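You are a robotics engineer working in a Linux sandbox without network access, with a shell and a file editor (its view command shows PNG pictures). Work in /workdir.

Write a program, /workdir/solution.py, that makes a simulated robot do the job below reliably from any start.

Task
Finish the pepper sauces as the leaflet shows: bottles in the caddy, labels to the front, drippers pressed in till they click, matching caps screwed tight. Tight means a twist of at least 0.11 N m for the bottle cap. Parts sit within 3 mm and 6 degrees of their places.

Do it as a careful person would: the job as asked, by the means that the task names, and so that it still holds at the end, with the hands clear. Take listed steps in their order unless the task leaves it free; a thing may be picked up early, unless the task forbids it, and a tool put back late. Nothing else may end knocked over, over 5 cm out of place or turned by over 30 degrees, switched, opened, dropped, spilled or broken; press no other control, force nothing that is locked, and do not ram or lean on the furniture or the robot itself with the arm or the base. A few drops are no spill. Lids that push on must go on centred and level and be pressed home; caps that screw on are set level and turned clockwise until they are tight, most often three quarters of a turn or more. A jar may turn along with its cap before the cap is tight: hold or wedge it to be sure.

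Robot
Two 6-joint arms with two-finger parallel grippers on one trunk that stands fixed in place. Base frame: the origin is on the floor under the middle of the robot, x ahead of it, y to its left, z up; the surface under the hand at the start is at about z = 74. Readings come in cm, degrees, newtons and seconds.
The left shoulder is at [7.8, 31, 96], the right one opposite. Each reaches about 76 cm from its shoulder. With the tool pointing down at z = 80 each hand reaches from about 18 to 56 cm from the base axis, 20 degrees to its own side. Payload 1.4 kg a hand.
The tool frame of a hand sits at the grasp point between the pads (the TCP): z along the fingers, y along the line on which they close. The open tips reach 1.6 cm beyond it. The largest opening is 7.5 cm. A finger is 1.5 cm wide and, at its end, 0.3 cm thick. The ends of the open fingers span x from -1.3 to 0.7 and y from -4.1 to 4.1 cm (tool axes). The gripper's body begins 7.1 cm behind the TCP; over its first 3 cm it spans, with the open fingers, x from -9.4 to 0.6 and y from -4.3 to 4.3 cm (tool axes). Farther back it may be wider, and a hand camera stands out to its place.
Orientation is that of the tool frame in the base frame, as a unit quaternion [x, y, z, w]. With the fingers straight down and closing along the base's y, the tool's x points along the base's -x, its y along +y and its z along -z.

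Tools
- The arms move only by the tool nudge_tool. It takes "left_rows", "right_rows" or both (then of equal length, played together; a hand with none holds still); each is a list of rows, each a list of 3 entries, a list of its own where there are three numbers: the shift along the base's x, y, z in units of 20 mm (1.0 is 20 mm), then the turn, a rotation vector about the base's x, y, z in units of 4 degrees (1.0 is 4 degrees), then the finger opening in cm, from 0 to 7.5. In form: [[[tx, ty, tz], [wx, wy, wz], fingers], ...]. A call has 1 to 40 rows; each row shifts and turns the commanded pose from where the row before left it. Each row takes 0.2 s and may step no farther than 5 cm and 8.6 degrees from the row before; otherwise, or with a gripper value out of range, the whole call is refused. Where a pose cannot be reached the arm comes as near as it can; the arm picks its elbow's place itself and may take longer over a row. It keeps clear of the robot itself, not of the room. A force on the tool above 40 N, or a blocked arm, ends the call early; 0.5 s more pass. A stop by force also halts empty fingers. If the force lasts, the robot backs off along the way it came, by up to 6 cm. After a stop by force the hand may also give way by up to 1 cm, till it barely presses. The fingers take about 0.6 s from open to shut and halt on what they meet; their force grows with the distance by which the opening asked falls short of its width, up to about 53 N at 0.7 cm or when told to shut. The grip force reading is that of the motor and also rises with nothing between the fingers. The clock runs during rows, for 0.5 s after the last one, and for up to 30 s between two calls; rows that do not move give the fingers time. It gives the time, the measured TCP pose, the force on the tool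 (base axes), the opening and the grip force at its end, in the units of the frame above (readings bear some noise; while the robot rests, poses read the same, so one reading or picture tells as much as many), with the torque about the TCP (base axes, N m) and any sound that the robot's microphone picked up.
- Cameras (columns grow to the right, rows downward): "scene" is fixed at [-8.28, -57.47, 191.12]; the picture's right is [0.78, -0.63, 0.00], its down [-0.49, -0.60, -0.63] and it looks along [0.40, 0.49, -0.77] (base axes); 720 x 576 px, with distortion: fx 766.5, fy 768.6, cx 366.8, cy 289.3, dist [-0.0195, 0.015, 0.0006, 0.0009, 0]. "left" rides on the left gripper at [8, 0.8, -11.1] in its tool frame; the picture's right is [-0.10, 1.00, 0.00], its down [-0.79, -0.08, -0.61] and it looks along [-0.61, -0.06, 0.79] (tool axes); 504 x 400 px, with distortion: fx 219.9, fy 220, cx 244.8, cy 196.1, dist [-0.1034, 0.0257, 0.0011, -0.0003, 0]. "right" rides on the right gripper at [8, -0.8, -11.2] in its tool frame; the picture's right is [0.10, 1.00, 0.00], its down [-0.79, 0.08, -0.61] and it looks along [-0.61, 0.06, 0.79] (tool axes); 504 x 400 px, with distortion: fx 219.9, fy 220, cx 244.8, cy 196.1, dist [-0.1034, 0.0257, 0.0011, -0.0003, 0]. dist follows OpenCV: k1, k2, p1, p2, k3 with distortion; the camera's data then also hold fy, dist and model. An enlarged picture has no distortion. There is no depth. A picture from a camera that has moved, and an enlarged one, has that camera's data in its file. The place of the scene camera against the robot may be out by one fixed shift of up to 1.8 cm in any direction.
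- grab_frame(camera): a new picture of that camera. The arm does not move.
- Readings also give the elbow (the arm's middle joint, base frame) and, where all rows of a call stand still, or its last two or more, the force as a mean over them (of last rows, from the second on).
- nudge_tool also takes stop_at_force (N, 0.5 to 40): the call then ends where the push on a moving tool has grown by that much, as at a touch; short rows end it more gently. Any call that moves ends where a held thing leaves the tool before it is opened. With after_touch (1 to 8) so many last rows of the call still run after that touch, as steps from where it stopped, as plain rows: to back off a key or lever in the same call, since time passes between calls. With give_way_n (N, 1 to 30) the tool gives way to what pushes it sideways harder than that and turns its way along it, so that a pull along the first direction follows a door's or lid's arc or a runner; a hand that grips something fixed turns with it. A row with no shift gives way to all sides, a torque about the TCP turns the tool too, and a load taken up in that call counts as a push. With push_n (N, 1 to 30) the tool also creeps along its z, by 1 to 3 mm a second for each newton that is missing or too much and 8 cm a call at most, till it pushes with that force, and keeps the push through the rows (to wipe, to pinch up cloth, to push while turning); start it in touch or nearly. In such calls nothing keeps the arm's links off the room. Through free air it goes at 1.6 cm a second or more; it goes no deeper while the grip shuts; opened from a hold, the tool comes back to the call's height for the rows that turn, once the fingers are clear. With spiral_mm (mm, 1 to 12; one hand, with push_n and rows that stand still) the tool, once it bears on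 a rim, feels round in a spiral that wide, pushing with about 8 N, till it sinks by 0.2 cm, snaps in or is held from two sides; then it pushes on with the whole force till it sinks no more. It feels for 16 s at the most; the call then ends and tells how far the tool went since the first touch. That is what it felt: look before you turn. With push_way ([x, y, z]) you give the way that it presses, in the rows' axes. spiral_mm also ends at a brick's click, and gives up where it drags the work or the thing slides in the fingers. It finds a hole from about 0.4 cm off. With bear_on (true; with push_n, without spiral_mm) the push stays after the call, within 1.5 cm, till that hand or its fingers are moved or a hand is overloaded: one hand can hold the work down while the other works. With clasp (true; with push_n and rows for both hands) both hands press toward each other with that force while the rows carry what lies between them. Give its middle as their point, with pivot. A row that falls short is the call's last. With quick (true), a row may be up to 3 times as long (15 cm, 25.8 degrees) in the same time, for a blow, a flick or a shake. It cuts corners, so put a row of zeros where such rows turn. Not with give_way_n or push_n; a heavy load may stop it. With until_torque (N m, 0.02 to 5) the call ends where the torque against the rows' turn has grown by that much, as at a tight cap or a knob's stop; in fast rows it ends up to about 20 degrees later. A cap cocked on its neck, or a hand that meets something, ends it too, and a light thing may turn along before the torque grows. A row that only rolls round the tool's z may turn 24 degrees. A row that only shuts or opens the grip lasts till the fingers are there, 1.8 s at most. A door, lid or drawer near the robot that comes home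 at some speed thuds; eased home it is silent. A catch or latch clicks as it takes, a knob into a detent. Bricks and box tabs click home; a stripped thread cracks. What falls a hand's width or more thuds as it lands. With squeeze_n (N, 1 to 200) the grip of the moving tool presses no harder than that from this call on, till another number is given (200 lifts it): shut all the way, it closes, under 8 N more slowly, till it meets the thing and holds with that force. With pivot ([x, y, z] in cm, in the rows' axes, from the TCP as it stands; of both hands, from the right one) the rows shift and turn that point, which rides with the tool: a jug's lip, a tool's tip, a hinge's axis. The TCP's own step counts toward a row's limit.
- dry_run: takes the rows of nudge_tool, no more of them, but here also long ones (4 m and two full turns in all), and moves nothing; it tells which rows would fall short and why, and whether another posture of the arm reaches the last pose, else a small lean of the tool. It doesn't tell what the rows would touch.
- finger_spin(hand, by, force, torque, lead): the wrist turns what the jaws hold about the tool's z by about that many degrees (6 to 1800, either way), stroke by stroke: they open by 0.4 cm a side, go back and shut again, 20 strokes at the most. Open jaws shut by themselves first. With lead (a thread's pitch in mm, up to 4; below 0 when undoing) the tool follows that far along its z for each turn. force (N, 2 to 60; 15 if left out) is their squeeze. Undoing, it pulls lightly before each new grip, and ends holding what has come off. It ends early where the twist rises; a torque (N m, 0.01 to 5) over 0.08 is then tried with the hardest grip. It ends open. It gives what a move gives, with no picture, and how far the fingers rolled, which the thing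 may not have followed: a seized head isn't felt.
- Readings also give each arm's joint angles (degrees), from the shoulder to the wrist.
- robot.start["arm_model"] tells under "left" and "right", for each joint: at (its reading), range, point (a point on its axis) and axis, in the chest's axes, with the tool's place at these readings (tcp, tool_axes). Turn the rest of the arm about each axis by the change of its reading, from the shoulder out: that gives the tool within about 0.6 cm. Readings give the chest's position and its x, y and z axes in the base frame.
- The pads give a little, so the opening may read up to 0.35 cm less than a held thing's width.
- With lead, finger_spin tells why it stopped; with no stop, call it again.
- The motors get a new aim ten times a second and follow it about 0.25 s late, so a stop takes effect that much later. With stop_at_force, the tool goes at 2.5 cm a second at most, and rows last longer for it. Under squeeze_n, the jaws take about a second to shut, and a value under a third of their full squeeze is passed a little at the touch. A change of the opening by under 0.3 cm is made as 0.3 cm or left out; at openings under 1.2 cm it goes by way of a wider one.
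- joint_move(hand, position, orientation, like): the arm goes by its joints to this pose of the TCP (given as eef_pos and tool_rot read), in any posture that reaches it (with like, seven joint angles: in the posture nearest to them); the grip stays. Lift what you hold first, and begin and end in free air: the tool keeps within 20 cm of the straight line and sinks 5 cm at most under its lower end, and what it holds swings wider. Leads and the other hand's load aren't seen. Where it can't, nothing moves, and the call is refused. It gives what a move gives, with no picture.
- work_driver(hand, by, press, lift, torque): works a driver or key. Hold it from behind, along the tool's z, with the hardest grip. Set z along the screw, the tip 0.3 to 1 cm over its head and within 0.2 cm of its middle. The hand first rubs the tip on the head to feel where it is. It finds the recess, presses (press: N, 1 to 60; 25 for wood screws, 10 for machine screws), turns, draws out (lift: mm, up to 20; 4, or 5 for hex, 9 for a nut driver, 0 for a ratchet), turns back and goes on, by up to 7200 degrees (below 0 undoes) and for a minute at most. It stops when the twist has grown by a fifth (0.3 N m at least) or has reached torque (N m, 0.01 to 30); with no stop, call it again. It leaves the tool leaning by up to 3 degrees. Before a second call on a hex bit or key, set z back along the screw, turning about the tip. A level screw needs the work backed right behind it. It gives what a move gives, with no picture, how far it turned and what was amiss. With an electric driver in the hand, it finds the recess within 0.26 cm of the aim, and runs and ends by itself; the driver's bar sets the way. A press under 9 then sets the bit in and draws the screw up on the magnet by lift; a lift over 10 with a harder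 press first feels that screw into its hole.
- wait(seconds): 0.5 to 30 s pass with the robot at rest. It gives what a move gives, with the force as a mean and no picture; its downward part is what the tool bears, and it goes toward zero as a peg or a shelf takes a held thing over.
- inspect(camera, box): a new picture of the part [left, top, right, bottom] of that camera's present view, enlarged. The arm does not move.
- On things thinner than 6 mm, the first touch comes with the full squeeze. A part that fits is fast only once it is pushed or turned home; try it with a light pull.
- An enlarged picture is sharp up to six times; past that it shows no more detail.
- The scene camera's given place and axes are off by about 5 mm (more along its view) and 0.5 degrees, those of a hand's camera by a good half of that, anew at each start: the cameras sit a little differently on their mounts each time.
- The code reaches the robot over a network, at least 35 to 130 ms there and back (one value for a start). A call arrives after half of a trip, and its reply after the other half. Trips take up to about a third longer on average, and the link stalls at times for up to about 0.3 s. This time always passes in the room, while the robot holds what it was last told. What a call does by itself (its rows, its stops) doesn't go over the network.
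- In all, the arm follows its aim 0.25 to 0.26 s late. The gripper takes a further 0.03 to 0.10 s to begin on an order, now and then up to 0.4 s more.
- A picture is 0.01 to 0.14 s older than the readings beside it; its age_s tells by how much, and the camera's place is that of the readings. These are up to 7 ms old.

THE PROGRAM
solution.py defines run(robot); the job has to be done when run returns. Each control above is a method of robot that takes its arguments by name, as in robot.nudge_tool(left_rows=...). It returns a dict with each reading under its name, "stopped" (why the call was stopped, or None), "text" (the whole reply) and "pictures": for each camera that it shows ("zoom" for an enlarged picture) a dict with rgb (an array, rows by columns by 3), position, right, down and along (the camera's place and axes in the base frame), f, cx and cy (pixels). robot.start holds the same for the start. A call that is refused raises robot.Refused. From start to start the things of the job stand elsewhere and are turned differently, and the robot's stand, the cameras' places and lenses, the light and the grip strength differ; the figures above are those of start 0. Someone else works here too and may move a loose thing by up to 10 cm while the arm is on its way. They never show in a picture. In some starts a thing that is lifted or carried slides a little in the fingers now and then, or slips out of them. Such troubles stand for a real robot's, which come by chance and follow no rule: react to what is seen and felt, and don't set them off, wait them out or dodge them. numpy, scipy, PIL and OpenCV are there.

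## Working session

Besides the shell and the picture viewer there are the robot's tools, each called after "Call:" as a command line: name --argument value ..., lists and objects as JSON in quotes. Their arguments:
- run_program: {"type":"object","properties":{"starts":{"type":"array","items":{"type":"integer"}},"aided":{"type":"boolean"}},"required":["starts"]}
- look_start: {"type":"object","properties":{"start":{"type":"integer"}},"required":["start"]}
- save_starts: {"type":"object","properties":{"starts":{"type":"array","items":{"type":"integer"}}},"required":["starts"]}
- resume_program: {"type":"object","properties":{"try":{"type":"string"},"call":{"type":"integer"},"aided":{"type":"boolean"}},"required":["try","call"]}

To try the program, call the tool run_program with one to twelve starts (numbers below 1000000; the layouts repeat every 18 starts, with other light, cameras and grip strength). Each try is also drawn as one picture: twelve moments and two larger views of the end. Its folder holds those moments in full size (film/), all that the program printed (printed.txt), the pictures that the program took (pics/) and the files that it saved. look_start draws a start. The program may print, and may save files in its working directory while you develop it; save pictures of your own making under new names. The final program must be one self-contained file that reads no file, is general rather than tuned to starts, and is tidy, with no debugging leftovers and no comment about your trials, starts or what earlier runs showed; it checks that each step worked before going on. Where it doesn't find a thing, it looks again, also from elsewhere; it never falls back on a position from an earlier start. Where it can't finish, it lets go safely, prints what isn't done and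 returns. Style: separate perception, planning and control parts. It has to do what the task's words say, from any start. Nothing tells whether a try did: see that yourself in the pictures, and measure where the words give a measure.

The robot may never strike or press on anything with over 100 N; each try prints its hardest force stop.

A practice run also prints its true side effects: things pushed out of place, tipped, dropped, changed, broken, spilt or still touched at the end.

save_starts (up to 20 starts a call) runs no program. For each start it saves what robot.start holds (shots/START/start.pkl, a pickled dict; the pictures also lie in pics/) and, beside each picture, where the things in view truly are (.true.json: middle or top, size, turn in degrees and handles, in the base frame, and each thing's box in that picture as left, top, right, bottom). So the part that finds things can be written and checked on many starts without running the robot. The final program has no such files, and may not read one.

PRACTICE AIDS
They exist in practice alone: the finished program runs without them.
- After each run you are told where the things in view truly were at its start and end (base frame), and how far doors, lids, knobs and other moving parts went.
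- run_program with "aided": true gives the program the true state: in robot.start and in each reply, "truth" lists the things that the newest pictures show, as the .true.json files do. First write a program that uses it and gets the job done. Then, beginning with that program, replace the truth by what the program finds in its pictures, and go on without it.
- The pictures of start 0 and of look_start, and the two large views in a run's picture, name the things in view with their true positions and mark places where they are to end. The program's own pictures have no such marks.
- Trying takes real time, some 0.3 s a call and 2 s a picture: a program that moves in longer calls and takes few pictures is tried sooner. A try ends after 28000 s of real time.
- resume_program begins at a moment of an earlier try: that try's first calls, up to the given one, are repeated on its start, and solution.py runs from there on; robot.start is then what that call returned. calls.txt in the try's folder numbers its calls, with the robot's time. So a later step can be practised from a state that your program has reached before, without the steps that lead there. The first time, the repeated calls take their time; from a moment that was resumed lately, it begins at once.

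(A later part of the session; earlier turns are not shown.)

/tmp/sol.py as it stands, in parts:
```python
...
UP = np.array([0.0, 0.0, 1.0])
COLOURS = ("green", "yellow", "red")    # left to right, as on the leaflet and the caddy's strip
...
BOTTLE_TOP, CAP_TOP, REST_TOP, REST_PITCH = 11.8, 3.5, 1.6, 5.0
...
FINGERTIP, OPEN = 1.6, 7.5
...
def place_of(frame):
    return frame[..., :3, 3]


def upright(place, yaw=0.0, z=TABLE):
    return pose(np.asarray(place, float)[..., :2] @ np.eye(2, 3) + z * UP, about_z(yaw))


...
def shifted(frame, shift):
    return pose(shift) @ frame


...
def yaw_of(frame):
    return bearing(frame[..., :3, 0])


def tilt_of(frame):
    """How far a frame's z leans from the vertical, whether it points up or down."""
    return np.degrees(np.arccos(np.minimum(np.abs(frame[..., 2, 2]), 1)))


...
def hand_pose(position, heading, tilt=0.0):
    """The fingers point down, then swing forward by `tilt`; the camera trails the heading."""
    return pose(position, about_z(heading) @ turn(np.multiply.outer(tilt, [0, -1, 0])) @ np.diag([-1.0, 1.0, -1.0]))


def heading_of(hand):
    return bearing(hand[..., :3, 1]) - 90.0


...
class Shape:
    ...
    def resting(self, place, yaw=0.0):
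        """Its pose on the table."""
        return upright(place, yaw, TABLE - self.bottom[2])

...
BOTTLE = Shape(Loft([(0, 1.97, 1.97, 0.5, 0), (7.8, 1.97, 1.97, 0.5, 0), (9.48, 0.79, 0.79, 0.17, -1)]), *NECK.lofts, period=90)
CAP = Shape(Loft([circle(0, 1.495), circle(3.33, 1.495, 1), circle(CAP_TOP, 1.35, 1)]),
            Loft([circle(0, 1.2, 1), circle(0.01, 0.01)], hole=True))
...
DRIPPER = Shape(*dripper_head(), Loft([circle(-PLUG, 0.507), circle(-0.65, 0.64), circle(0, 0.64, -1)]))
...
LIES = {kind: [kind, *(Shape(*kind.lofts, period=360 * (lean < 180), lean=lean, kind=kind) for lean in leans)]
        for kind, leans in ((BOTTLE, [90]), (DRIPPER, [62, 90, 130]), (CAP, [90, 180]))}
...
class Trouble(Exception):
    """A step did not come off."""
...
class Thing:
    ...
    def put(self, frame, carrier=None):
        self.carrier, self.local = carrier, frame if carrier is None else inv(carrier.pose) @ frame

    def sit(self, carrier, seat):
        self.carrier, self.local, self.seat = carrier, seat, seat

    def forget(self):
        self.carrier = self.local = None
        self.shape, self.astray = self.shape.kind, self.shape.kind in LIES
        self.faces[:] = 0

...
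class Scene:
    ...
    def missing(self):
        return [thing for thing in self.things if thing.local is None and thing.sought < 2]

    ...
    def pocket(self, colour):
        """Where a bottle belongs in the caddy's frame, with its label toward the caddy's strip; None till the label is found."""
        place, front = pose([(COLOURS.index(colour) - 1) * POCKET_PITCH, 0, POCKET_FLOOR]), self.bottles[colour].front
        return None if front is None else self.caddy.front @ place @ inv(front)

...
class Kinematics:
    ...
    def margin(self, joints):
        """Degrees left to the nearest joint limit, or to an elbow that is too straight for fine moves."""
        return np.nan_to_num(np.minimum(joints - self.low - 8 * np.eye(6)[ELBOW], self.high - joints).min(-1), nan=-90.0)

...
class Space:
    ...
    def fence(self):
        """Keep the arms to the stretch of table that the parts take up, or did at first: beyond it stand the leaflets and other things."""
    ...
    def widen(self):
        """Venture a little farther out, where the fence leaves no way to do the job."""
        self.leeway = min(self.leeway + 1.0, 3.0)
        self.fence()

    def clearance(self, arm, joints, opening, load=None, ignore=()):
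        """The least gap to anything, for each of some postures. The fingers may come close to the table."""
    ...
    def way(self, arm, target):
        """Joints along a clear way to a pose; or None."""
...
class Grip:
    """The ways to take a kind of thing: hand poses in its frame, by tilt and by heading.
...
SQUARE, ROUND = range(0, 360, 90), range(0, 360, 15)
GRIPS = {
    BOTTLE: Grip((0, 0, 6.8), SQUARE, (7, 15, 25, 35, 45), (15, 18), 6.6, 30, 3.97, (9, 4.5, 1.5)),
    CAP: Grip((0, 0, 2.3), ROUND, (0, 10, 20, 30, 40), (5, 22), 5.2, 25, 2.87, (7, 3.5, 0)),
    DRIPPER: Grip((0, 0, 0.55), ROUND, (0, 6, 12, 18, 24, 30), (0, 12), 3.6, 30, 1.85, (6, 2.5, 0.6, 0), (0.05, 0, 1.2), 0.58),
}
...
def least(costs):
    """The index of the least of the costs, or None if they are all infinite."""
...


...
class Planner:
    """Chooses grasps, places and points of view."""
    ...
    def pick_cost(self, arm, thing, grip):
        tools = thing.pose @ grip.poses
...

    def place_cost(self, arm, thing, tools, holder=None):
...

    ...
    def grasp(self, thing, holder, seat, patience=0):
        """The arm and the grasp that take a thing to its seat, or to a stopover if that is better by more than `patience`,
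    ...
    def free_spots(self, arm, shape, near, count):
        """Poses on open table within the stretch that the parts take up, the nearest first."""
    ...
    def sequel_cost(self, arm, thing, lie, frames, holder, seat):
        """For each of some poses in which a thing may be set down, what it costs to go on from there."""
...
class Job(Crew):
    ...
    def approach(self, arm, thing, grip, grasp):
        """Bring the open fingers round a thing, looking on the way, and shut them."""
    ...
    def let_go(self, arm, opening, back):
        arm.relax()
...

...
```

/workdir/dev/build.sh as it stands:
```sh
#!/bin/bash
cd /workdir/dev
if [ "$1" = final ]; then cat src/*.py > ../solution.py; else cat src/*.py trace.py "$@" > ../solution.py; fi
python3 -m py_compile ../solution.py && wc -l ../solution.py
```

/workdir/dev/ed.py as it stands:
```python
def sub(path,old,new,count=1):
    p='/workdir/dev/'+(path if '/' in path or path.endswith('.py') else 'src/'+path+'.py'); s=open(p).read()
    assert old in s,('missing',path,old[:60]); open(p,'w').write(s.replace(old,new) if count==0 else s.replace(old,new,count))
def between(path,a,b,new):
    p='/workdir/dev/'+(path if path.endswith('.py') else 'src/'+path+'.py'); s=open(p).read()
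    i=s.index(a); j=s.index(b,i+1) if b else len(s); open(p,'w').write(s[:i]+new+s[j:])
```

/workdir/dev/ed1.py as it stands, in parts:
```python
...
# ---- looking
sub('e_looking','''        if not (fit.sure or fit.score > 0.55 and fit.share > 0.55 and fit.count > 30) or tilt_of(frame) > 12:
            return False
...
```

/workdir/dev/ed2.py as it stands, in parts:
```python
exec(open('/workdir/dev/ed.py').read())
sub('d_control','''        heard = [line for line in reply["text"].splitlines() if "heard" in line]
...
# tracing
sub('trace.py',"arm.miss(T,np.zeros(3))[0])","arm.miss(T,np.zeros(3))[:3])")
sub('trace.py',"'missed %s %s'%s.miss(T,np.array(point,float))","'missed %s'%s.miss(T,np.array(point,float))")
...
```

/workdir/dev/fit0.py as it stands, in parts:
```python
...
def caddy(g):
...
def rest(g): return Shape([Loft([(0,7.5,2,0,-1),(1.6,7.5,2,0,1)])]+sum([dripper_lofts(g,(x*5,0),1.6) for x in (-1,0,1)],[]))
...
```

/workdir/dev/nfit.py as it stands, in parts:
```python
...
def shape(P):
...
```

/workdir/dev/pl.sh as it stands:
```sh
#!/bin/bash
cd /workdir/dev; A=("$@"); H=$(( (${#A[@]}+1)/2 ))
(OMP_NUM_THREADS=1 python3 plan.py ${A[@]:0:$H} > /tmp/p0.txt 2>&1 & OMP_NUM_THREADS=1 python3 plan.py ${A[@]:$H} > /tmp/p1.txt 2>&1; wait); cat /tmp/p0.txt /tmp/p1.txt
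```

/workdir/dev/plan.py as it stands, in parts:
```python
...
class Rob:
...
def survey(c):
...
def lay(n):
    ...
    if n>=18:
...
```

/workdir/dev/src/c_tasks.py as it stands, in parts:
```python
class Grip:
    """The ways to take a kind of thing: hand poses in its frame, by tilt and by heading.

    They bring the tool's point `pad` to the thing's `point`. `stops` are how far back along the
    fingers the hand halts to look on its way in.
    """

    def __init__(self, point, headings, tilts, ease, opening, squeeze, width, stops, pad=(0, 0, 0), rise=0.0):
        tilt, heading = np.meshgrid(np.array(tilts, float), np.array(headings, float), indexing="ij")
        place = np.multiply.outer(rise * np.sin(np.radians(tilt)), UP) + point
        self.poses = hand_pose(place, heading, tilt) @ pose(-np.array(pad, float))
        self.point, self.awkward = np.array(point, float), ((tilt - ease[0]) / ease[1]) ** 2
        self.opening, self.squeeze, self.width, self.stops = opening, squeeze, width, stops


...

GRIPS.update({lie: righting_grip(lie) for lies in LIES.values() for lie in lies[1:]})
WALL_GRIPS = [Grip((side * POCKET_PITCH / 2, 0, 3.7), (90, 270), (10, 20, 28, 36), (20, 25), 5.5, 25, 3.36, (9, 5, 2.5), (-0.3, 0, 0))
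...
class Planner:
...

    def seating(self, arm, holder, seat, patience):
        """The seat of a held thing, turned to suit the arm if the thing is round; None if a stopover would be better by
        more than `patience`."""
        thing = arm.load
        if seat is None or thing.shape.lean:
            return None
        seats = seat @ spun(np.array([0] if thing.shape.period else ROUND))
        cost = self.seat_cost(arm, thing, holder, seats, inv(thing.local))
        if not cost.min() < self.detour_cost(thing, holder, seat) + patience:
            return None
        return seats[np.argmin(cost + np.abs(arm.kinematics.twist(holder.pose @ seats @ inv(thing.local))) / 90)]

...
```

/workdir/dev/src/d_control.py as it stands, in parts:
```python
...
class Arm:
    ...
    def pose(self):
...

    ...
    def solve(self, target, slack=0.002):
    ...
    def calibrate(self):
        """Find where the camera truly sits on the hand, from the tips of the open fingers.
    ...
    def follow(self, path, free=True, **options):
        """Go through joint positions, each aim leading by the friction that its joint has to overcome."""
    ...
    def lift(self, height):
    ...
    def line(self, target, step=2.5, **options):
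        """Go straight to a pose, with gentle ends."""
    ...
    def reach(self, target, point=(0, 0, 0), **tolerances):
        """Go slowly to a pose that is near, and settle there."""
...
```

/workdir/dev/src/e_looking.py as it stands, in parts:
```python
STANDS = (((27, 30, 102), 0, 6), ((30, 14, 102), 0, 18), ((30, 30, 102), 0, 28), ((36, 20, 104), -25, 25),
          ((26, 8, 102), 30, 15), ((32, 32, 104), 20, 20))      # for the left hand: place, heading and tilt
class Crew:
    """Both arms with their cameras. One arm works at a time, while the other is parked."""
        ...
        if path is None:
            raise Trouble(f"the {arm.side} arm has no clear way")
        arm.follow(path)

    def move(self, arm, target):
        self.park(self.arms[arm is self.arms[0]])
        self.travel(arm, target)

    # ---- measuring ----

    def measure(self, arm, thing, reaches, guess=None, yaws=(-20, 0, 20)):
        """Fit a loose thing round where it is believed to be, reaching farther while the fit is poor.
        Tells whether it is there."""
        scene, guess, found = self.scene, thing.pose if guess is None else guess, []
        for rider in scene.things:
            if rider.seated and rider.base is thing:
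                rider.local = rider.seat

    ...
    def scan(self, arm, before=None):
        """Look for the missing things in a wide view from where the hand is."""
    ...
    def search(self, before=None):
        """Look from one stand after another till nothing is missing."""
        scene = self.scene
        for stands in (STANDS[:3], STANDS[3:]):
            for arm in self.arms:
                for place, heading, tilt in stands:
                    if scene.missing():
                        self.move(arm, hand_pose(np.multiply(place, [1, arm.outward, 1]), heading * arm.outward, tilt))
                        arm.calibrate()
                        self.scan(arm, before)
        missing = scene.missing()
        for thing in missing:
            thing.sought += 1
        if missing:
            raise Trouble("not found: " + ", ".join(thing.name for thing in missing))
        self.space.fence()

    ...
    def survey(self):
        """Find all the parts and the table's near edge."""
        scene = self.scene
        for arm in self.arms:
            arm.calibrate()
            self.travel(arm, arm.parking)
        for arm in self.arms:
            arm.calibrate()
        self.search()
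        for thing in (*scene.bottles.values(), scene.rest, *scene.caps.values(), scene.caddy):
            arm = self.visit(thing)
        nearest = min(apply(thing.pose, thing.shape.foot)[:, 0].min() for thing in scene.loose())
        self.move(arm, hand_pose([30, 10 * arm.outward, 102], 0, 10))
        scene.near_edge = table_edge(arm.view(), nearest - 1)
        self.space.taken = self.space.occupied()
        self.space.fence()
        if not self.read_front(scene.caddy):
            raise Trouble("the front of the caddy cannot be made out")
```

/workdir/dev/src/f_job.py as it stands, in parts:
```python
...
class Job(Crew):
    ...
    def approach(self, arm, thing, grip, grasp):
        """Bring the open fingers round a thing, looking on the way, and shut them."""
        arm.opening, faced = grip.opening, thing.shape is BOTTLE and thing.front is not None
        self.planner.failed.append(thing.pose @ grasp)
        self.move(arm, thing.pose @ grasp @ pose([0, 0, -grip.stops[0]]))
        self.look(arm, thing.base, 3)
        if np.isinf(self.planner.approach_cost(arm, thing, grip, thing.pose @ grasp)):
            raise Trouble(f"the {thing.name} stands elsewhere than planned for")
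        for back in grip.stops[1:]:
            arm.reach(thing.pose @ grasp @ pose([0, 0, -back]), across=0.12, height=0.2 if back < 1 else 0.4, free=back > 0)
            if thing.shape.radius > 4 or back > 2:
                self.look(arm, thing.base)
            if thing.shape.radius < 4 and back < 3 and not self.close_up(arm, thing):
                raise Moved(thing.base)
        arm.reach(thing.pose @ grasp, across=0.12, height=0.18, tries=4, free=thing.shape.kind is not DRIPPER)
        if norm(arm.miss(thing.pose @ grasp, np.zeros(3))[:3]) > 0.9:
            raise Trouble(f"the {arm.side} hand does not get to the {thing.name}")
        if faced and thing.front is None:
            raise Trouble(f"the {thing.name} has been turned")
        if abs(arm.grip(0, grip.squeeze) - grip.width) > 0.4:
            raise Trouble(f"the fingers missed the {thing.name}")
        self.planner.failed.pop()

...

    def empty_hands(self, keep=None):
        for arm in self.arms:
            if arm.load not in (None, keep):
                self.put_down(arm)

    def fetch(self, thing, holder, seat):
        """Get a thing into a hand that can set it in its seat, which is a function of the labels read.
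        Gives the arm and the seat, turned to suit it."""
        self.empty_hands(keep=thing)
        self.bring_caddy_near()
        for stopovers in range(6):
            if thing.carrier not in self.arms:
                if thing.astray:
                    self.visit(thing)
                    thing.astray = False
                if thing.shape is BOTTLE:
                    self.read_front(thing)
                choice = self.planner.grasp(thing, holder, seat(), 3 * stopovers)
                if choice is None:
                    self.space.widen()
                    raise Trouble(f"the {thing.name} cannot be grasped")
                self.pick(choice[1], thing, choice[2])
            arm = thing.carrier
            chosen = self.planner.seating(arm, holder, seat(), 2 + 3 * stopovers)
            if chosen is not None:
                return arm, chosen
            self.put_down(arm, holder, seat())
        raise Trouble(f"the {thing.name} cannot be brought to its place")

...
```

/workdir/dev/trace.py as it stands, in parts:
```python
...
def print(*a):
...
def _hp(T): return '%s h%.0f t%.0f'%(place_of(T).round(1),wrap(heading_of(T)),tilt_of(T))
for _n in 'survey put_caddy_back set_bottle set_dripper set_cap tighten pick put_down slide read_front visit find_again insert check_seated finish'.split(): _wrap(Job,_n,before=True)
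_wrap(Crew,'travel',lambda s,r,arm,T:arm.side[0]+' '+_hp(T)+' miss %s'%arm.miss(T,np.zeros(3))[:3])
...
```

```bash
cd /workdir/dev; cat > /tmp/e.py <<'E'
exec(open('/workdir/dev/ed.py').read())
sub('e_looking','''                for place, heading, tilt in stands:
                    if scene.missing():
                        self.move(arm, hand_pose(np.multiply(place, [1, arm.outward, 1]), heading * arm.outward, tilt))
                        arm.calibrate()
                        self.scan(arm, before)
''','''                for stand in stands:
                    if scene.missing():
                        self.take_stand(arm, *stand)
                        self.scan(arm, before)
''')
sub('e_looking','''    # ---- measuring ----
''','''    def take_stand(self, arm, place, heading, tilt):
        self.move(arm, hand_pose(np.multiply(place, [1, arm.outward, 1]), heading * arm.outward, tilt))
        arm.calibrate()

    # ---- measuring ----
''')
sub('e_looking','''        self.search()
        for thing in (*scene''','''        self.search()
        for arm, stand in itertools.product(self.arms, STANDS[1:]):
            if not arm.calibrated:
                self.take_stand(arm, *stand)
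        for thing in (*scene''')
E
python3 /tmp/e.py; cat off.py | head -20; for s in 146 150 152; do echo == $s; grep -n "identify\|grasp\|PRINT\|slide_grip" ../runs/040_start$s/log.txt | tail -12 | cut -c1-150; grep "examine" ../runs/040_start$s/log.txt | awk '{k=$6" "$7; if($7 ~ /^r[0-9]/) k=$6; a[k]=$0} END{for(k in a) print a[k]}' | sed 's/.*examine//; s/moved.*yaw/yaw/; s/tilt.*//' ; done
```

```text
import glob,pickle,sys,re
exec(''.join(open(f).read() for f in sorted(glob.glob('/workdir/dev/src/*.py'))))
from PIL import Image
np.set_printoptions(precision=2,suppress=True,linewidth=200)
def load(p):
    k=pickle.load(open(p,'rb'))
    if k['rgb'].ndim<3: k['rgb']=cv2.imdecode(k['rgb'],-1); k['blind']=cv2.imdecode(k['blind'],-1)
    v=View(dict(rgb=k['rgb'],f=k['f'],cx=k['centre'][0],cy=k['centre'][1]),k['frame'],k.get('wood',USUAL_WOOD)); v.blind=k['blind']
    if 'shape' in k:
        nm=lambda n:eval([x for x in n if x.isupper()][0])
        k['shape']=nm(k['shape']); k['others']=[(nm(n),f) for n,f in k['others']]
    return v,k
def draw(view,shape,frame,others=()):
    im=view.rgb.copy()
    for p in view.project(apply(frame,visible_edges(view,shape,frame,others)[0])): cv2.circle(im,(int(round(p[0])),int(round(p[1]))),0,(0,255,255),-1)
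    return im
== 146
387:[349 1079] RECOVER the dripper cannot be grasped ['attempt:2204', 'set_dripper:2104', 'fetch:1933']
389:[351 1082] PRINT Starting over: the dripper cannot be grasped
390:[351 1082] RECOVER the dripper cannot be grasped ['attempt:2204', 'set_dripper:2104', 'fetch:1933']
392:[353 1085] PRINT Starting over: the dripper cannot be grasped
393:[353 1085] RECOVER the dripper cannot be grasped ['attempt:2204', 'set_dripper:2104', 'fetch:1933']
395:[355 1087] PRINT Starting over: the dripper cannot be grasped
396:[355 1087] RECOVER the dripper cannot be grasped ['attempt:2204', 'set_dripper:2104', 'fetch:1933']
398:[357 1091] PRINT Starting over: the dripper cannot be grasped
399:[357 1091] RECOVER the dripper cannot be grasped ['attempt:2204', 'set_dripper:2104', 'fetch:1933']
401:[359 1094] PRINT Starting over: the dripper cannot be grasped
402:[359 1094] RECOVER the dripper cannot be grasped ['attempt:2204', 'set_dripper:2104', 'fetch:1933']
406:[362 1098] PRINT Not done: press a dripper into the yellow bottle; screw the green cap tight; screw the yellow cap tight; screw the red cap tight
 r dripper L90 r3.0 sc 0.98 sh 0.57 n 67 at [ 46.59 -15.06  74.82] yaw -165.2 
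 r red cap r3.0 sc 1.00 sh 0.92 n 155 at [ 56.75 -24.77  73.89] yaw 0.0 
 r red bottle r3.0 sc 0.99 sh 0.81 n 142 at [30.71 15.21 73.97] yaw 23.1 
 r dripper rest r0.6 sc 0.99 sh 1.00 n 175 at [ 36.18 -20.75  73.91] yaw 102.5 
 r yellow cap r3.0 sc 0.98 sh 0.90 n 155 at [ 57.89 -12.9   73.83] yaw 0.0 
 l yellow bottle r0.6 sc 1.00 sh 0.87 n 226 at [34.63 44.84 73.94] yaw 5.9 
 r caddy r0.6 sc 0.98 sh 0.77 n 599 at [42.7  -0.53 74.16] yaw 114.5 
 l green bottle r0.6 sc 0.99 sh 0.88 n 241 at [54.08 19.49 73.8 ] yaw 72.1 
 r dripper r3.0 sc 0.95 sh 0.48 n 59 at [ 46.39 -15.13  74.32] yaw -0.0 
 r green cap r3.0 sc 0.93 sh 0.94 n 178 at [ 38.43 -35.17  74.1 ] yaw 0.1 
 r dripper L130 r3.0 sc 0.95 sh 0.54 n 44 at [ 46.39 -15.13  74.8 ] yaw 18.5 
 r dripper L62 r3.0 sc 0.93 sh 0.46 n 54 at [ 46.88 -14.99  74.83] yaw -163.5 
== 150
435:[394 1088] RECOVER the dripper cannot be grasped ['attempt:2204', 'set_dripper:2104', 'fetch:1933']
437:[396 1091] PRINT Starting over: the dripper cannot be grasped
438:[396 1091] RECOVER the dripper cannot be grasped ['attempt:2204', 'set_dripper:2104', 'fetch:1933']
440:[398 1094] PRINT Starting over: the dripper cannot be grasped
441:[398 1094] RECOVER the dripper cannot be grasped ['attempt:2204', 'set_dripper:2104', 'fetch:1933']
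443:[400 1096] PRINT Starting over: the dripper cannot be grasped
444:[400 1096] RECOVER the dripper cannot be grasped ['attempt:2204', 'set_dripper:2104', 'fetch:1933']
446:[402 1099] PRINT Starting over: the dripper cannot be grasped
447:[402 1099] RECOVER the dripper cannot be grasped ['attempt:2204', 'set_dripper:2104', 'fetch:1933']
449:[404 1102] PRINT Starting over: the dripper cannot be grasped
450:[404 1102] RECOVER the dripper cannot be grasped ['attempt:2204', 'set_dripper:2104', 'fetch:1933']
453:[407 1106] PRINT Not done: press a dripper into the red bottle; screw the green cap tight; screw the yellow cap tight; screw the red cap tight
 r dripper L90 r3.0 sc 0.98 sh 0.62 n 56 at [ 44.34 -25.66  74.67] yaw 56.2 
 r red cap r3.0 sc 1.00 sh 0.90 n 165 at [ 34.51 -15.02  73.87] yaw -0.0 
 l red bottle r0.6 sc 1.00 sh 0.80 n 196 at [21.6  10.82 74.12] yaw 75.7 
 r dripper rest r0.6 sc 0.97 sh 0.97 n 169 at [ 23.82 -24.06  73.88] yaw 127.4 
 r yellow cap r3.0 sc 1.00 sh 0.91 n 167 at [ 32.42 -23.4   73.81] yaw -0.1 
 l yellow bottle r0.6 sc 0.98 sh 0.87 n 229 at [37.83 36.24 73.98] yaw 37.4 
 r caddy r3.0 sc 0.98 sh 0.88 n 486 at [35.26  4.51 74.04] yaw 112.5 
 l green bottle r0.6 sc 1.00 sh 0.87 n 218 at [50.17 18.84 73.95] yaw 49.5 
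 r dripper r3.0 sc 0.95 sh 0.43 n 55 at [ 44.96 -25.38  73.14] yaw 0.0 
 r green cap r3.0 sc 0.86 sh 0.96 n 172 at [ 41.44 -30.81  73.83] yaw -0.1 
 r dripper L130 r3.0 sc 0.97 sh 0.46 n 36 at [ 45.02 -25.29  73.9 ] yaw 74.9 
 r dripper L62 r3.0 sc 0.98 sh 0.39 n 45 at [ 44.16 -25.65  75.51] yaw 40.2 
== 152
555:[751 1950] PRINT Starting over: the green cap cannot be grasped
556:[751 1950] RECOVER the green cap cannot be grasped ['attempt:2204', 'set_cap:2117', 'fetch:1933']
558:[753 1952] PRINT Starting over: the green cap cannot be grasped
559:[753 1952] RECOVER the green cap cannot be grasped ['attempt:2204', 'set_cap:2117', 'fetch:1933']
561:[755 1954] PRINT Starting over: the green cap cannot be grasped
562:[755 1954] RECOVER the green cap cannot be grasped ['attempt:2204', 'set_cap:2117', 'fetch:1933']
564:[757 1956] PRINT Starting over: the green cap cannot be grasped
565:[757 1956] RECOVER the green cap cannot be grasped ['attempt:2204', 'set_cap:2117', 'fetch:1933']
567:[759 1958] PRINT Starting over: the green cap cannot be grasped
568:[759 1958] RECOVER the green cap cannot be grasped ['attempt:2204', 'set_cap:2117', 'fetch:1933']
583:[787 2033] PRINT Starting over: the left hand cannot push any farther
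588:[791 2042] PRINT Not done: screw the green cap tight
 r red cap r0.6 sc 1.00 sh 0.95 n 245 at [ 68.06 -28.08  74.23] yaw 0.5 
 r red bottle r0.6 sc 0.96 sh 0.81 n 196 at [36.31 12.07 73.99] yaw 28.7 
 r dripper rest r0.6 sc 0.92 sh 1.00 n 113 at [ 37.32 -28.3   74.  ] yaw 96.0 
 r yellow cap r0.6 sc 0.98 sh 0.93 n 278 at [ 57.18 -21.51  74.05] yaw 0.1 
 l yellow bottle r0.6 sc 1.00 sh 0.86 n 227 at [45.05 24.93 73.98] yaw -179.6 
 l caddy r3.0 sc 0.57 sh 0.93 n 321 at [44.12  3.56 74.31] yaw 80.0 
 l green bottle r0.6 sc 0.98 sh 0.88 n 233 at [57.4  17.34 74.03] yaw 91.9 
 r green cap L180 r3.0 sc 0.79 sh 0.55 n 75 at [ 52.85 -12.88  74.42] yaw 0.0 
```

```bash
cd /workdir/dev; cat > t_lie.py <<'E'
import sys; sys.argv=sys.argv[:1]
exec(open('plan.py').read())
def setup(n,caddy,rest,caps):
    global N
    N=dict(moves=0,rows=0,turn=0,log=[],lay=lay(n%18)); j=Job(Rob(n%18)); j.survey(); sc=j.scene
    sc.caddy.put(upright(caddy[:2],caddy[2])); sc.rest.put(upright(rest[:2],rest[2]))
    for c in COLOURS: sc.bottles[c].sit(sc.caddy,sc.pocket(c))
    for t,p in zip(sc.caps.values(),caps): t.put(upright(p))
    j.space.leeway=3; j.space.fence(); return j
def why(j,th):
    g=GRIPS[th.shape]; r=j.planner.grasp(th,j.scene.bottles['green'],pose(BOTTLE_TOP*UP)); print(th.name,th.shape.lean,r and (round(r[0],1),r[1].side,tilt_of(th.pose@r[2]).round()))
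    for arm in j.arms:
        T=th.pose@g.poses
        for h in range(T.shape[1]):
            st=np.stack([T[:,h]@pose([0,0,-b]) for b in {0,*g.stops}]); J=arm.solve(st.reshape(-1,4,4)); m=arm.kinematics.margin(J)
            if (m.reshape(len(st),-1).min(0)>2).any() or m.reshape(len(st),-1)[0].max()>2:
                c=j.space.clearance(arm,np.nan_to_num(J),g.opening,ignore=(th,)).reshape(len(st),-1)
                print(arm.side,'h%.0f'%heading_of(T[0,h]),' '.join('%d:%.0f/%.0f/%.1f'%(t,a0,a,b) for t,a0,a,b in zip(np.arange(-40,46,5),m.reshape(len(st),-1)[0],m.reshape(len(st),-1).min(0),c.min(0)) if a0>2))
j=setup(146,(43.2,1,-66),(36.9,-19.8,102),[(38.4,-35.2),(57.9,-12.9),(56.8,-24.8)]); th=j.scene.drippers[0]; th.forget(); th.shape=LIES[DRIPPER][1]; th.put(th.shape.resting([46.9,-14],-165)); why(j,th)
j=setup(150,(35.3,4.5,112),(23.8,-24,127),[(41.4,-31),(32.4,-23.4),(34.5,-15)]); th=j.scene.drippers[0]; th.forget(); th.shape=LIES[DRIPPER][2]; th.put(th.shape.resting([44.5,-26.3],56)); why(j,th)
j=setup(152,(44.1,3.5,80),(37.3,-28.3,96),[(90,0),(90,10),(90,20)]); th=j.scene.caps['green']; th.forget(); th.shape=LIES[CAP][1]; th.put(th.shape.resting([51.3,-13.2],171)); why(j,th)
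E
python3 t_lie.py; grep -n "identify" ../runs/040_start{146,150,152}/log.txt | cut -c1-120 | tail -20
```

```text
../runs/040_start146/log.txt:329:[328 1020]     identify dripper L62 sh 0.48 sc 0.80
../runs/040_start146/log.txt:338:[330 1023]     identify dripper L62 sh 0.25 sc 0.01
../runs/040_start146/log.txt:346:[331 1031]     identify dripper L130 sh 0.35 sc 0.54
../runs/040_start146/log.txt:356:[335 1045]     identify dripper L62 sh 0.92 sc 0.99
../runs/040_start146/log.txt:370:[339 1061]     identify dripper L62 sh 0.81 sc 0.99
../runs/040_start150/log.txt:95:[74 211]     identify red bottle L0 sh 0.84 sc 0.88
../runs/040_start150/log.txt:104:[77 226]     identify red bottle L0 sh 0.91 sc 0.93
../runs/040_start150/log.txt:363:[371 1028]     identify dripper L62 sh 0.36 sc 0.76
../runs/040_start150/log.txt:372:[373 1037]     identify dripper L62 sh 0.61 sc 0.82
../runs/040_start150/log.txt:381:[375 1043]     identify dripper L90 sh 0.30 sc 0.59
../runs/040_start150/log.txt:391:[379 1052]     identify dripper L130 sh 0.56 sc 0.66
../runs/040_start150/log.txt:400:[381 1056]     identify dripper L130 sh 0.00 sc 0.25
../runs/040_start150/log.txt:408:[382 1060]     identify dripper L90 sh 0.97 sc 0.87
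../runs/040_start150/log.txt:421:[386 1072]     identify dripper L90 sh 0.94 sc 1.00
../runs/040_start152/log.txt:377:[373 1137]     identify green cap L90 sh 0.97 sc 0.99
../runs/040_start152/log.txt:385:[379 1147]     identify green cap L90 sh 0.58 sc 0.87
../runs/040_start152/log.txt:392:[383 1152]     identify green cap L90 sh 0.79 sc 0.99
../runs/040_start152/log.txt:401:[386 1162]     identify green cap L90 sh 0.81 sc 1.00Traceback (most recent call last):
  File "/workdir/dev/t_lie.py", line 19, in <module>
    j=setup(146,(43.2,1,-66),(36.9,-19.8,102),[(38.4,-35.2),(57.9,-12.9),(56.8,-24.8)]); th=j.scene.drippers[0]; th.forget(); th.shape=LIES[DRIPPER][1]; th.put(th.shape.resting([46.9,-14],-165)); why(j,th)
  File "/workdir/dev/t_lie.py", line 5, in setup
    N=dict(moves=0,rows=0,turn=0,log=[],lay=lay(n%18)); j=Job(Rob(n%18)); j.survey(); sc=j.scene
                                                                          ~~~~~~~~^^
  File "<string>", line 71, in survey
NameError: name 'n' is not defined. Did you mean: 'N'?
```

```bash
cd /workdir/dev; sed -i 's/^def setup(n,caddy,rest,caps):/def setup(m,caddy,rest,caps):/; s/^    global N$/    global N,n; n=m/' t_lie.py; python3 t_lie.py; for s in 146 150 152; do grep "examine.* L[0-9]" ../runs/040_start$s/log.txt | awk '$12>0.78 || $13>0.78' | grep "sh 0.[89]" | tail -2 | cut -c1-150; done
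```

```text
dripper 62 (np.float64(6.0), 'right', np.float64(45.0))
left h-165 -40:6/6/-0.5
right h15 -10:9/-90/0.3 -5:22/10/0.2 0:33/23/0.3 5:42/33/0.2 10:51/43/0.3 15:60/52/0.2 20:69/62/0.3 25:68/64/0.2 30:62/56/0.3 35:56/49/0.2 40:50/42/0.3 45:45/35/0.4
dripper 90 None
right h56 -30:8/-90/-9.7 -25:16/1/-9.2 -20:23/10/-8.2 -15:29/17/-7.0 -10:35/24/-6.1 -5:41/30/-5.2 0:46/36/-4.3 5:52/41/-3.4 10:57/46/-2.4 15:62/51/-1.6 20:64/56/-1.1 25:60/60/-0.6 30:57/56/-1.5 35:54/53/-2.3 40:51/50/-3.0 45:48/46/-3.6
right h-124 -40:5/5/-6.5 -35:4/4/-5.1 -30:3/3/-3.7 -25:2/2/-2.1
green cap 90 (np.float64(1.7), 'right', np.float64(30.0))
left h-9 40:19/19/0.3 45:31/31/0.3
right h-9 0:19/3/2.5 5:31/21/2.5 10:41/32/2.4 15:50/42/2.4 20:58/50/2.4 25:67/59/2.4 30:72/67/1.8 35:70/67/0.9 40:67/60/0.3 45:64/54/0.3
[336 1047]   v153 examine l dripper L62 r0.6 sc 0.99 sh 0.88 n 74 at [ 46.62 -15.84  74.41] moved [ 0.1  -0.1  -0.19] yaw 11.3 tilt 1.7 err [-0.1  6.3
[339 1058]   v155 examine r dripper L62 r3.0 sc 0.99 sh 0.81 n 83 at [ 46.6  -15.07  74.88] moved [ 0.22  0.95 -0.22] yaw 12.2 tilt 1.4 err [-1.1 -3.2
[386 1070]   v198 examine r dripper L90 r3.0 sc 1.00 sh 0.94 n 120 at [ 44.39 -25.65  74.58] moved [-0.77  1.24 -0.42] yaw -123.7 tilt 0.3 err [-0.2 -
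[386 1071]   v200 examine r dripper L130 r3.0 sc 1.00 sh 0.86 n 77 at [ 44.38 -25.65  74.59] moved [-0.69  1.25 -0.48] yaw -103.9 tilt 0.4 err [-0.2 -
[386 1161]   v161 examine r green cap L90 r3.0 sc 0.99 sh 0.86 n 126 at [ 52.16 -12.85  75.26] moved [ 0.37  0.51 -0.24] yaw 171.0 tilt 2.2 err [-0.5 
[386 1161]   v162 examine r green cap L90 r3.0 sc 1.00 sh 0.81 n 127 at [ 52.22 -12.89  75.35] moved [ 0.06 -0.04  0.09] yaw -7.7 tilt 0.5 err [-0.5  
```

```bash
cd /workdir/dev; sed -n 398,425p ../runs/040_start152/log.txt | cut -c1-210; echo; sed -n 368,385p ../runs/040_start146/log.txt | cut -c1-210
```

```text
[386 1161]   v161 examine r green cap L90 r3.0 sc 0.99 sh 0.86 n 126 at [ 52.16 -12.85  75.26] moved [ 0.37  0.51 -0.24] yaw 171.0 tilt 2.2 err [-0.5  2.1 -2.7  0.7 -0.4  0. ]
[386 1161]   v162 examine r green cap L90 r3.0 sc 1.00 sh 0.81 n 127 at [ 52.22 -12.89  75.35] moved [ 0.06 -0.04  0.09] yaw -7.7 tilt 0.5 err [-0.5  2.1 -2.7  0.7 -0.4  0. ]
[386 1162]   v163 examine r green cap L180 r3.0 sc 0.79 sh 0.55 n 75 at [ 52.85 -12.88  74.42] moved [ 1.2   0.54 -1.33] yaw 0.0 tilt 0.6 err [-0.5  2.1 -2.7  0.7 -0.4  0. ]
[386 1162]     identify green cap L90 sh 0.81 sc 1.00
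[386 1162] PRINT Starting over: the green cap cannot be grasped
[386 1162] RECOVER the green cap cannot be grasped ['attempt:2204', 'set_cap:2117', 'fetch:1933']
[388 1165] set_cap green
[388 1165] PRINT Starting over: the green cap cannot be grasped
[388 1165] RECOVER the green cap cannot be grasped ['attempt:2204', 'set_cap:2117', 'fetch:1933']
[390 1167] set_cap green
[390 1168] PRINT Starting over: the green cap cannot be grasped
[390 1168] RECOVER the green cap cannot be grasped ['attempt:2204', 'set_cap:2117', 'fetch:1933']
[392 1169] set_cap green
[392 1170] PRINT Starting over: the green cap cannot be grasped
[392 1170] RECOVER the green cap cannot be grasped ['attempt:2204', 'set_cap:2117', 'fetch:1933']
[394 1172] set_cap green
[394 1172] PRINT Starting over: the green cap cannot be grasped
[394 1172] RECOVER the green cap cannot be grasped ['attempt:2204', 'set_cap:2117', 'fetch:1933']
[396 1174] set_cap yellow
[396 1177]     grasp 0.8 right [ 56.9 -20.9  76.5] h0 t10
[396 1177] pick right yellow cap 
[397 1179]     travel r [ 55.7 -20.9  83.4] h0 t10 miss [0.02 0.55 0.17]
[398 1181]   v164 examine r yellow cap r3.0 sc 0.99 sh 0.94 n 176 at [ 57.14 -21.61  74.12] moved [ 0.25 -0.75 -0.07] yaw 0.1 tilt 0.8 err [-0.5  2.  -2.7  0.7 -0.4  0.1]
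[402 1186]   v165 examine r yellow cap r0.6 sc 0.98 sh 0.93 n 278 at [ 57.18 -21.51  74.05] moved [ 0.11  0.05 -0.03] yaw 0.1 tilt 0.5 err [-0.6  2.2 -2.7  0.7 -0.4  0. ]
[411 1196]     settle missed [-0.22 -0.03 -0.2   0.91 -0.53 -0.48]
[412 1197]   v166 close yellow cap  True sh 0.94 n 319 moved [ 0.04  0.14 -0.11] turn [0.  0.4 0.2] tilt 0.4 local [ 57.18 -21.41  73.91]
[416 1201]     settle missed [-0.42 -0.05 -0.53  0.79 -0.12  0.01]
[417 1203]     grip (0, 25) -> 2.85 at [ 57.6 -21.4  76.7] h0 t10

[339 1061]   v159 examine r dripper L130 r3.0 sc 0.97 sh 0.61 n 62 at [ 46.66 -15.04  74.77] moved [ 0.3   0.99 -0.29] yaw -165.4 tilt 1.7 err [-1.1 -3.2 -0.1 -0.7 -1.   0.5]
[339 1061]   v160 examine r dripper L130 r3.0 sc 0.95 sh 0.54 n 44 at [ 46.39 -15.13  74.8 ] moved [-0.27 -0.09  0.02] yaw 18.5 tilt 1.9 err [-1.1 -3.2 -0.1 -0.7 -1.   0.5]
[339 1061]     identify dripper L62 sh 0.81 sc 0.99
[339 1061] PRINT Starting over: the dripper cannot be grasped
[339 1061] RECOVER the dripper cannot be grasped ['attempt:2204', 'set_dripper:2104', 'fetch:1933']
[341 1065] set_dripper yellow
[341 1066] PRINT Starting over: the dripper cannot be grasped
[341 1066] RECOVER the dripper cannot be grasped ['attempt:2204', 'set_dripper:2104', 'fetch:1933']
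[343 1068] set_dripper yellow
[343 1069] PRINT Starting over: the dripper cannot be grasped
[343 1069] RECOVER the dripper cannot be grasped ['attempt:2204', 'set_dripper:2104', 'fetch:1933']
[345 1070] set_dripper yellow
[345 1072] PRINT Starting over: the dripper cannot be grasped
[345 1072] RECOVER the dripper cannot be grasped ['attempt:2204', 'set_dripper:2104', 'fetch:1933']
[347 1075] set_dripper yellow
[347 1076] PRINT Starting over: the dripper cannot be grasped
[347 1076] RECOVER the dripper cannot be grasped ['attempt:2204', 'set_dripper:2104', 'fetch:1933']
[349 1078] set_dripper yellow
```

```bash
cd /workdir/dev; head -400 ../runs/040_start152/log.txt | grep "examine . caddy" | tail -1 | cut -c1-150; sed -i 's/setup(146,(43.2,1,-66)/setup(146,(42.7,-0.5,-65.5)/; s/\[46.9,-14\],-165/[46.6,-15.07],12.2/; s/\[44.5,-26.3\],56/[44.4,-25.65],-123.7/' t_lie.py; head -400 ../runs/040_start152/log.txt | grep "examine . dripper rest" | tail -1 | cut -c1-150
```

```text
[330 1044]   v130 examine r caddy r3.0 sc 0.98 sh 0.85 n 269 at [42.92 -4.5  74.12] moved [-0.07  0.5   0.05] yaw 81.6 tilt 0.3 err [-0.8  1.9 -2.8  0
[320 1011]   v125 examine r dripper rest r0.6 sc 0.92 sh 1.00 n 113 at [ 37.32 -28.3   74.  ] moved [-0.04  0.09  0.04] yaw 96.0 tilt 1.1 err [-0.8  1
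```

```bash
cd /workdir/dev; cat > /tmp/e.py <<'E'
exec(open('/workdir/dev/ed.py').read())
sub('c_tasks','''    They bring the tool's point `pad` to the thing's `point`. `stops` are how far back along the
    fingers the hand halts to look on its way in.
    """

    def __init__(self, point, headings, tilts, ease, opening, squeeze, width, stops, pad=(0, 0, 0), rise=0.0):''','''    They bring the tool's point `pad` to the thing's `point`. `stops` are how far back along the
    fingers the hand halts to look on its way in. Shut on it, they are `width` apart, or up to `play` more.
    """

    def __init__(self, point, headings, tilts, ease, opening, squeeze, width, stops, pad=(0, 0, 0), rise=0.0, play=0.0):''')
sub('c_tasks','''        self.opening, self.squeeze, self.width, self.stops = opening, squeeze, width, stops
''','''        self.opening, self.squeeze, self.width, self.stops, self.play = opening, squeeze, width, stops, play

    def fits(self, width):
        return -0.4 < width - self.width < 0.4 + self.play
''')
sub('c_tasks','''GRIPS.update({lie''','''def rough_grip(lie):
    """The ways to take a small fallen part from any side, just to get it out of an awkward place."""
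    usual = GRIPS[lie.kind]
    grip = Grip(lie.bottom + 0.4 * UP, ROUND, range(-20, 46, 10), (10, 25), usual.opening + 0.6, 15, usual.width, usual.stops,
                (0.05, 0, FINGERTIP), play=1.5)
    grip.awkward = grip.awkward + 3 * np.sin(np.radians(2 * np.array(ROUND))) ** 2
    return grip


GRIPS.update({lie''')
sub('c_tasks','''    def seating(self, arm, holder, seat, patience):''','''    def rescue(self, thing):
        """How to carry a fallen part that cannot be righted where it lies to open table: the arm, the grip, the grasp and
        the pose to leave it in; or None."""
        grip = rough_grip(thing.shape)
        costs = np.array([self.pick_cost(arm, thing, grip) for arm in self.arms])
        if least(costs) is None:
            return None
        arm, grasp = self.arms[least(costs)[0]], grip.poses[least(costs)[1:]]
        frames = thing.shape.resting(place_of(self.free_spots(arm, thing.shape, thing.pose, 14))[:, None], np.arange(0, 360, 20))
        cost = self.place_cost(arm, thing, frames @ grasp) + self.sequel_cost(arm, thing, thing.shape, frames, None, None)
        return None if least(cost) is None else (arm, grip, grasp, frames[least(cost)])

    def seating(self, arm, holder, seat, patience):''')
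sub('f_job','''        if abs(arm.grip(0, grip.squeeze) - grip.width) > 0.4:
            raise Trouble(f"the fingers missed the {thing.name}")''','''        if not grip.fits(arm.grip(0, grip.squeeze)):
            raise Trouble(f"the fingers missed the {thing.name}")''')
sub('f_job','''            if abs(arm.grip(0, grip.squeeze) - grip.width) > 0.4:''','''            if not grip.fits(arm.grip(0, grip.squeeze)):''')
sub('f_job','''    def empty_hands(self, keep=None):''','''    def rescue(self, thing):
        """Carry a small fallen part from an awkward place to open table. Tells whether there is a way to."""
        choice = thing.shape.lean and thing.shape.kind is not BOTTLE and self.planner.rescue(thing)
        if not choice:
            return False
        arm, grip, grasp, frame = choice
        self.approach(arm, thing, grip, grasp)
        thing.put(thing.pose, arm)
        arm.load, tool = thing, frame @ inv(thing.local)
        try:
            arm.lift(2)
            self.move(arm, shifted(tool, 2.5 * UP))
            arm.reach(shifted(tool, UP), across=0.3)
            arm.line(shifted(tool, -0.8 * UP), 0.3, free=False, stop_at_force=10)
        finally:
            thing.put(thing.shape.resting(place_of(thing.pose), yaw_of(thing.pose)))
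            thing.astray = True
            self.let_go(arm, grip.opening, grip.stops[0])
        return True

    def empty_hands(self, keep=None):''')
sub('f_job','''                if choice is None:
                    self.space.widen()
                    raise Trouble(f"the {thing.name} cannot be grasped")''','''                if choice is None and self.rescue(thing):
                    continue
                if choice is None:
                    self.space.widen()
                    raise Trouble(f"the {thing.name} cannot be grasped")''')
sub('trace.py',"for _n in 'survey ","for _n in 'rescue survey ")
E
python3 /tmp/e.py; sed -i 's/setup(152,(44.1,3.5,80)/setup(152,(42.9,-4.5,81.6)/; s/\[51.3,-13.2\],171/[52.2,-12.85],171/' t_lie.py; python3 - <<'E'
s=open('/workdir/dev/t_lie.py').read()
i=s.index('    for arm in j.arms:'); k=s.index('j=setup(146')
s=s[:i]+'''    r=j.planner.rescue(th); print('  rescue',r and (r[0].side,heading_of(r[2]).round(),tilt_of(r[2]).round(),place_of(th.pose@r[2]),place_of(r[3]),yaw_of(r[3]),j.planner.pick_cost(r[0],th,r[1]).min()))
'''+s[k:]
open('/workdir/dev/t_lie.py','w').write(s)
E
python3 t_lie.py
```

```text
dripper 62 None
  rescue ('right', np.float64(90.0), np.float64(30.0), array([ 46.76, -15.81,  75.81]), array([27.  , -8.2 , 75.09]), np.float64(19.999999999999996), np.float64(0.6400000000000001))
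dripper 90 None
  rescue ('right', np.float64(-255.0), np.float64(30.0), array([ 43.68, -25.41,  75.81]), array([ 42.56, -16.2 ,  75.  ]), np.float64(-120.00000000000001), np.float64(2.2856072796318374))
green cap 90 None
  rescue ('right', np.float64(-90.0), np.float64(10.0), array([ 52.16, -13.08,  75.98]), array([ 46.93, -31.1 ,  75.5 ]), np.float64(180.0), np.float64(4.049351413187015e-31))
```

```bash
cd /workdir/dev; cat > /tmp/e.py <<'E'
exec(open('/workdir/dev/ed.py').read())
between('f_job','''        try:
            arm.lift(2)''','''        return True

    def empty_hands''','''        arm.lift(2)
        self.move(arm, shifted(tool, 2.5 * UP))
        arm.reach(shifted(tool, UP), across=0.3)
        arm.line(shifted(tool, -0.8 * UP), 0.3, free=False, stop_at_force=10)
        thing.put(frame)
        thing.astray = True
        self.let_go(arm, grip.opening, grip.stops[0])
''')
E
python3 /tmp/e.py; cat > exp_inj2.py <<'E'

# ---- experiment: let one small part fall while it is carried, force a rescue, stop when it is seated ----
_INJ={}
_tr0=Crew.travel
def _travel(self,arm,target):
    if 'kind' not in _INJ:
        r=np.random.default_rng(int(abs(self.arms[0].robot.start['left_eef_pos'][0])*100)+int(abs(self.arms[0].robot.start['right_eef_pos'][1])*1e4))
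        _INJ.update(kind=[DRIPPER,DRIPPER,CAP][r.integers(3)],rows=int(r.integers(4,10)),force=r.random()<0.6)
    th=arm.load
    if th is not None and th.shape is _INJ['kind'] and not _INJ.get('done'):
        _INJ['done']=True; _INJ['th']=th; path=self.space.way(arm,target)
        if path is not None:
            arm.follow(path[:min(_INJ['rows'],len(path)-3)])
            print('INJECT',th.name,'at',place_of(th.pose).round(0),_INJ['force']); arm.grip(min(arm.width+1.5,7)); arm.grip(0)
            raise Trouble('left the tool')
    return _tr0(self,arm,target)
Crew.travel=_travel
_g0=Planner.grasp
def _grasp(self,thing,*a):
    import sys
    if thing.shape.lean and _INJ.get('force') and sys._getframe(1).f_code.co_name=='fetch': _INJ['force']=False; return None
    return _g0(self,thing,*a)
Planner.grasp=_grasp
class _End(Exception): pass
_cs0=Job.check_seated
def _cs(self,thing,arm):
    _cs0(self,thing,arm)
    if thing is _INJ.get('th'): raise _End
Job.check_seated=_cs
_run1=run
def run(robot):
    try: _run1(robot)
    except _End: _bi.print('RECOVERED')
E
sed -i 's/^def setup/def setup/' t_lie.py; ./pl.sh 0 1 2>&1 | cut -c1-250; ./build.sh exp_inj2.py
```

```text
0 OK 38s s44.1|Lc t20 w-30 r55|SLIDE>43,1,-83 s3.8|Lrb t25 w50 r33|Lyb t25 w-5 r50|Lgb t25 w9 r56|Rd t18|Rd t0|Rd t12|Rgc t20 w-85 r46|l132t0|Ryc t20 w-26 r50|l132t10|Rrc t40 w-12 r63|DOWN|Rrc t10 w-102 r43|r132t0|PUSHr7>2.50|PUSHl15>0.51 []
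1 OK 42s s19.4|Rc t20 w-11 r54|SLIDE>41,-6,-77 s0.7|Lyb t15 w41 r43|Lrb t15 w23 r48|DOWN|Rrb t25 w4 r54|Lgb t25 w-45 r55|Rd t0*3|Rrc t10 w29 r49|r132t0|Rgc t30 w-43 r58|l132t0|Ryc t40 w2 r62|DOWN|Ryc t10 w-29 r40|r132t0|PUSHr15>0.23 []
2464 ../solution.py
```

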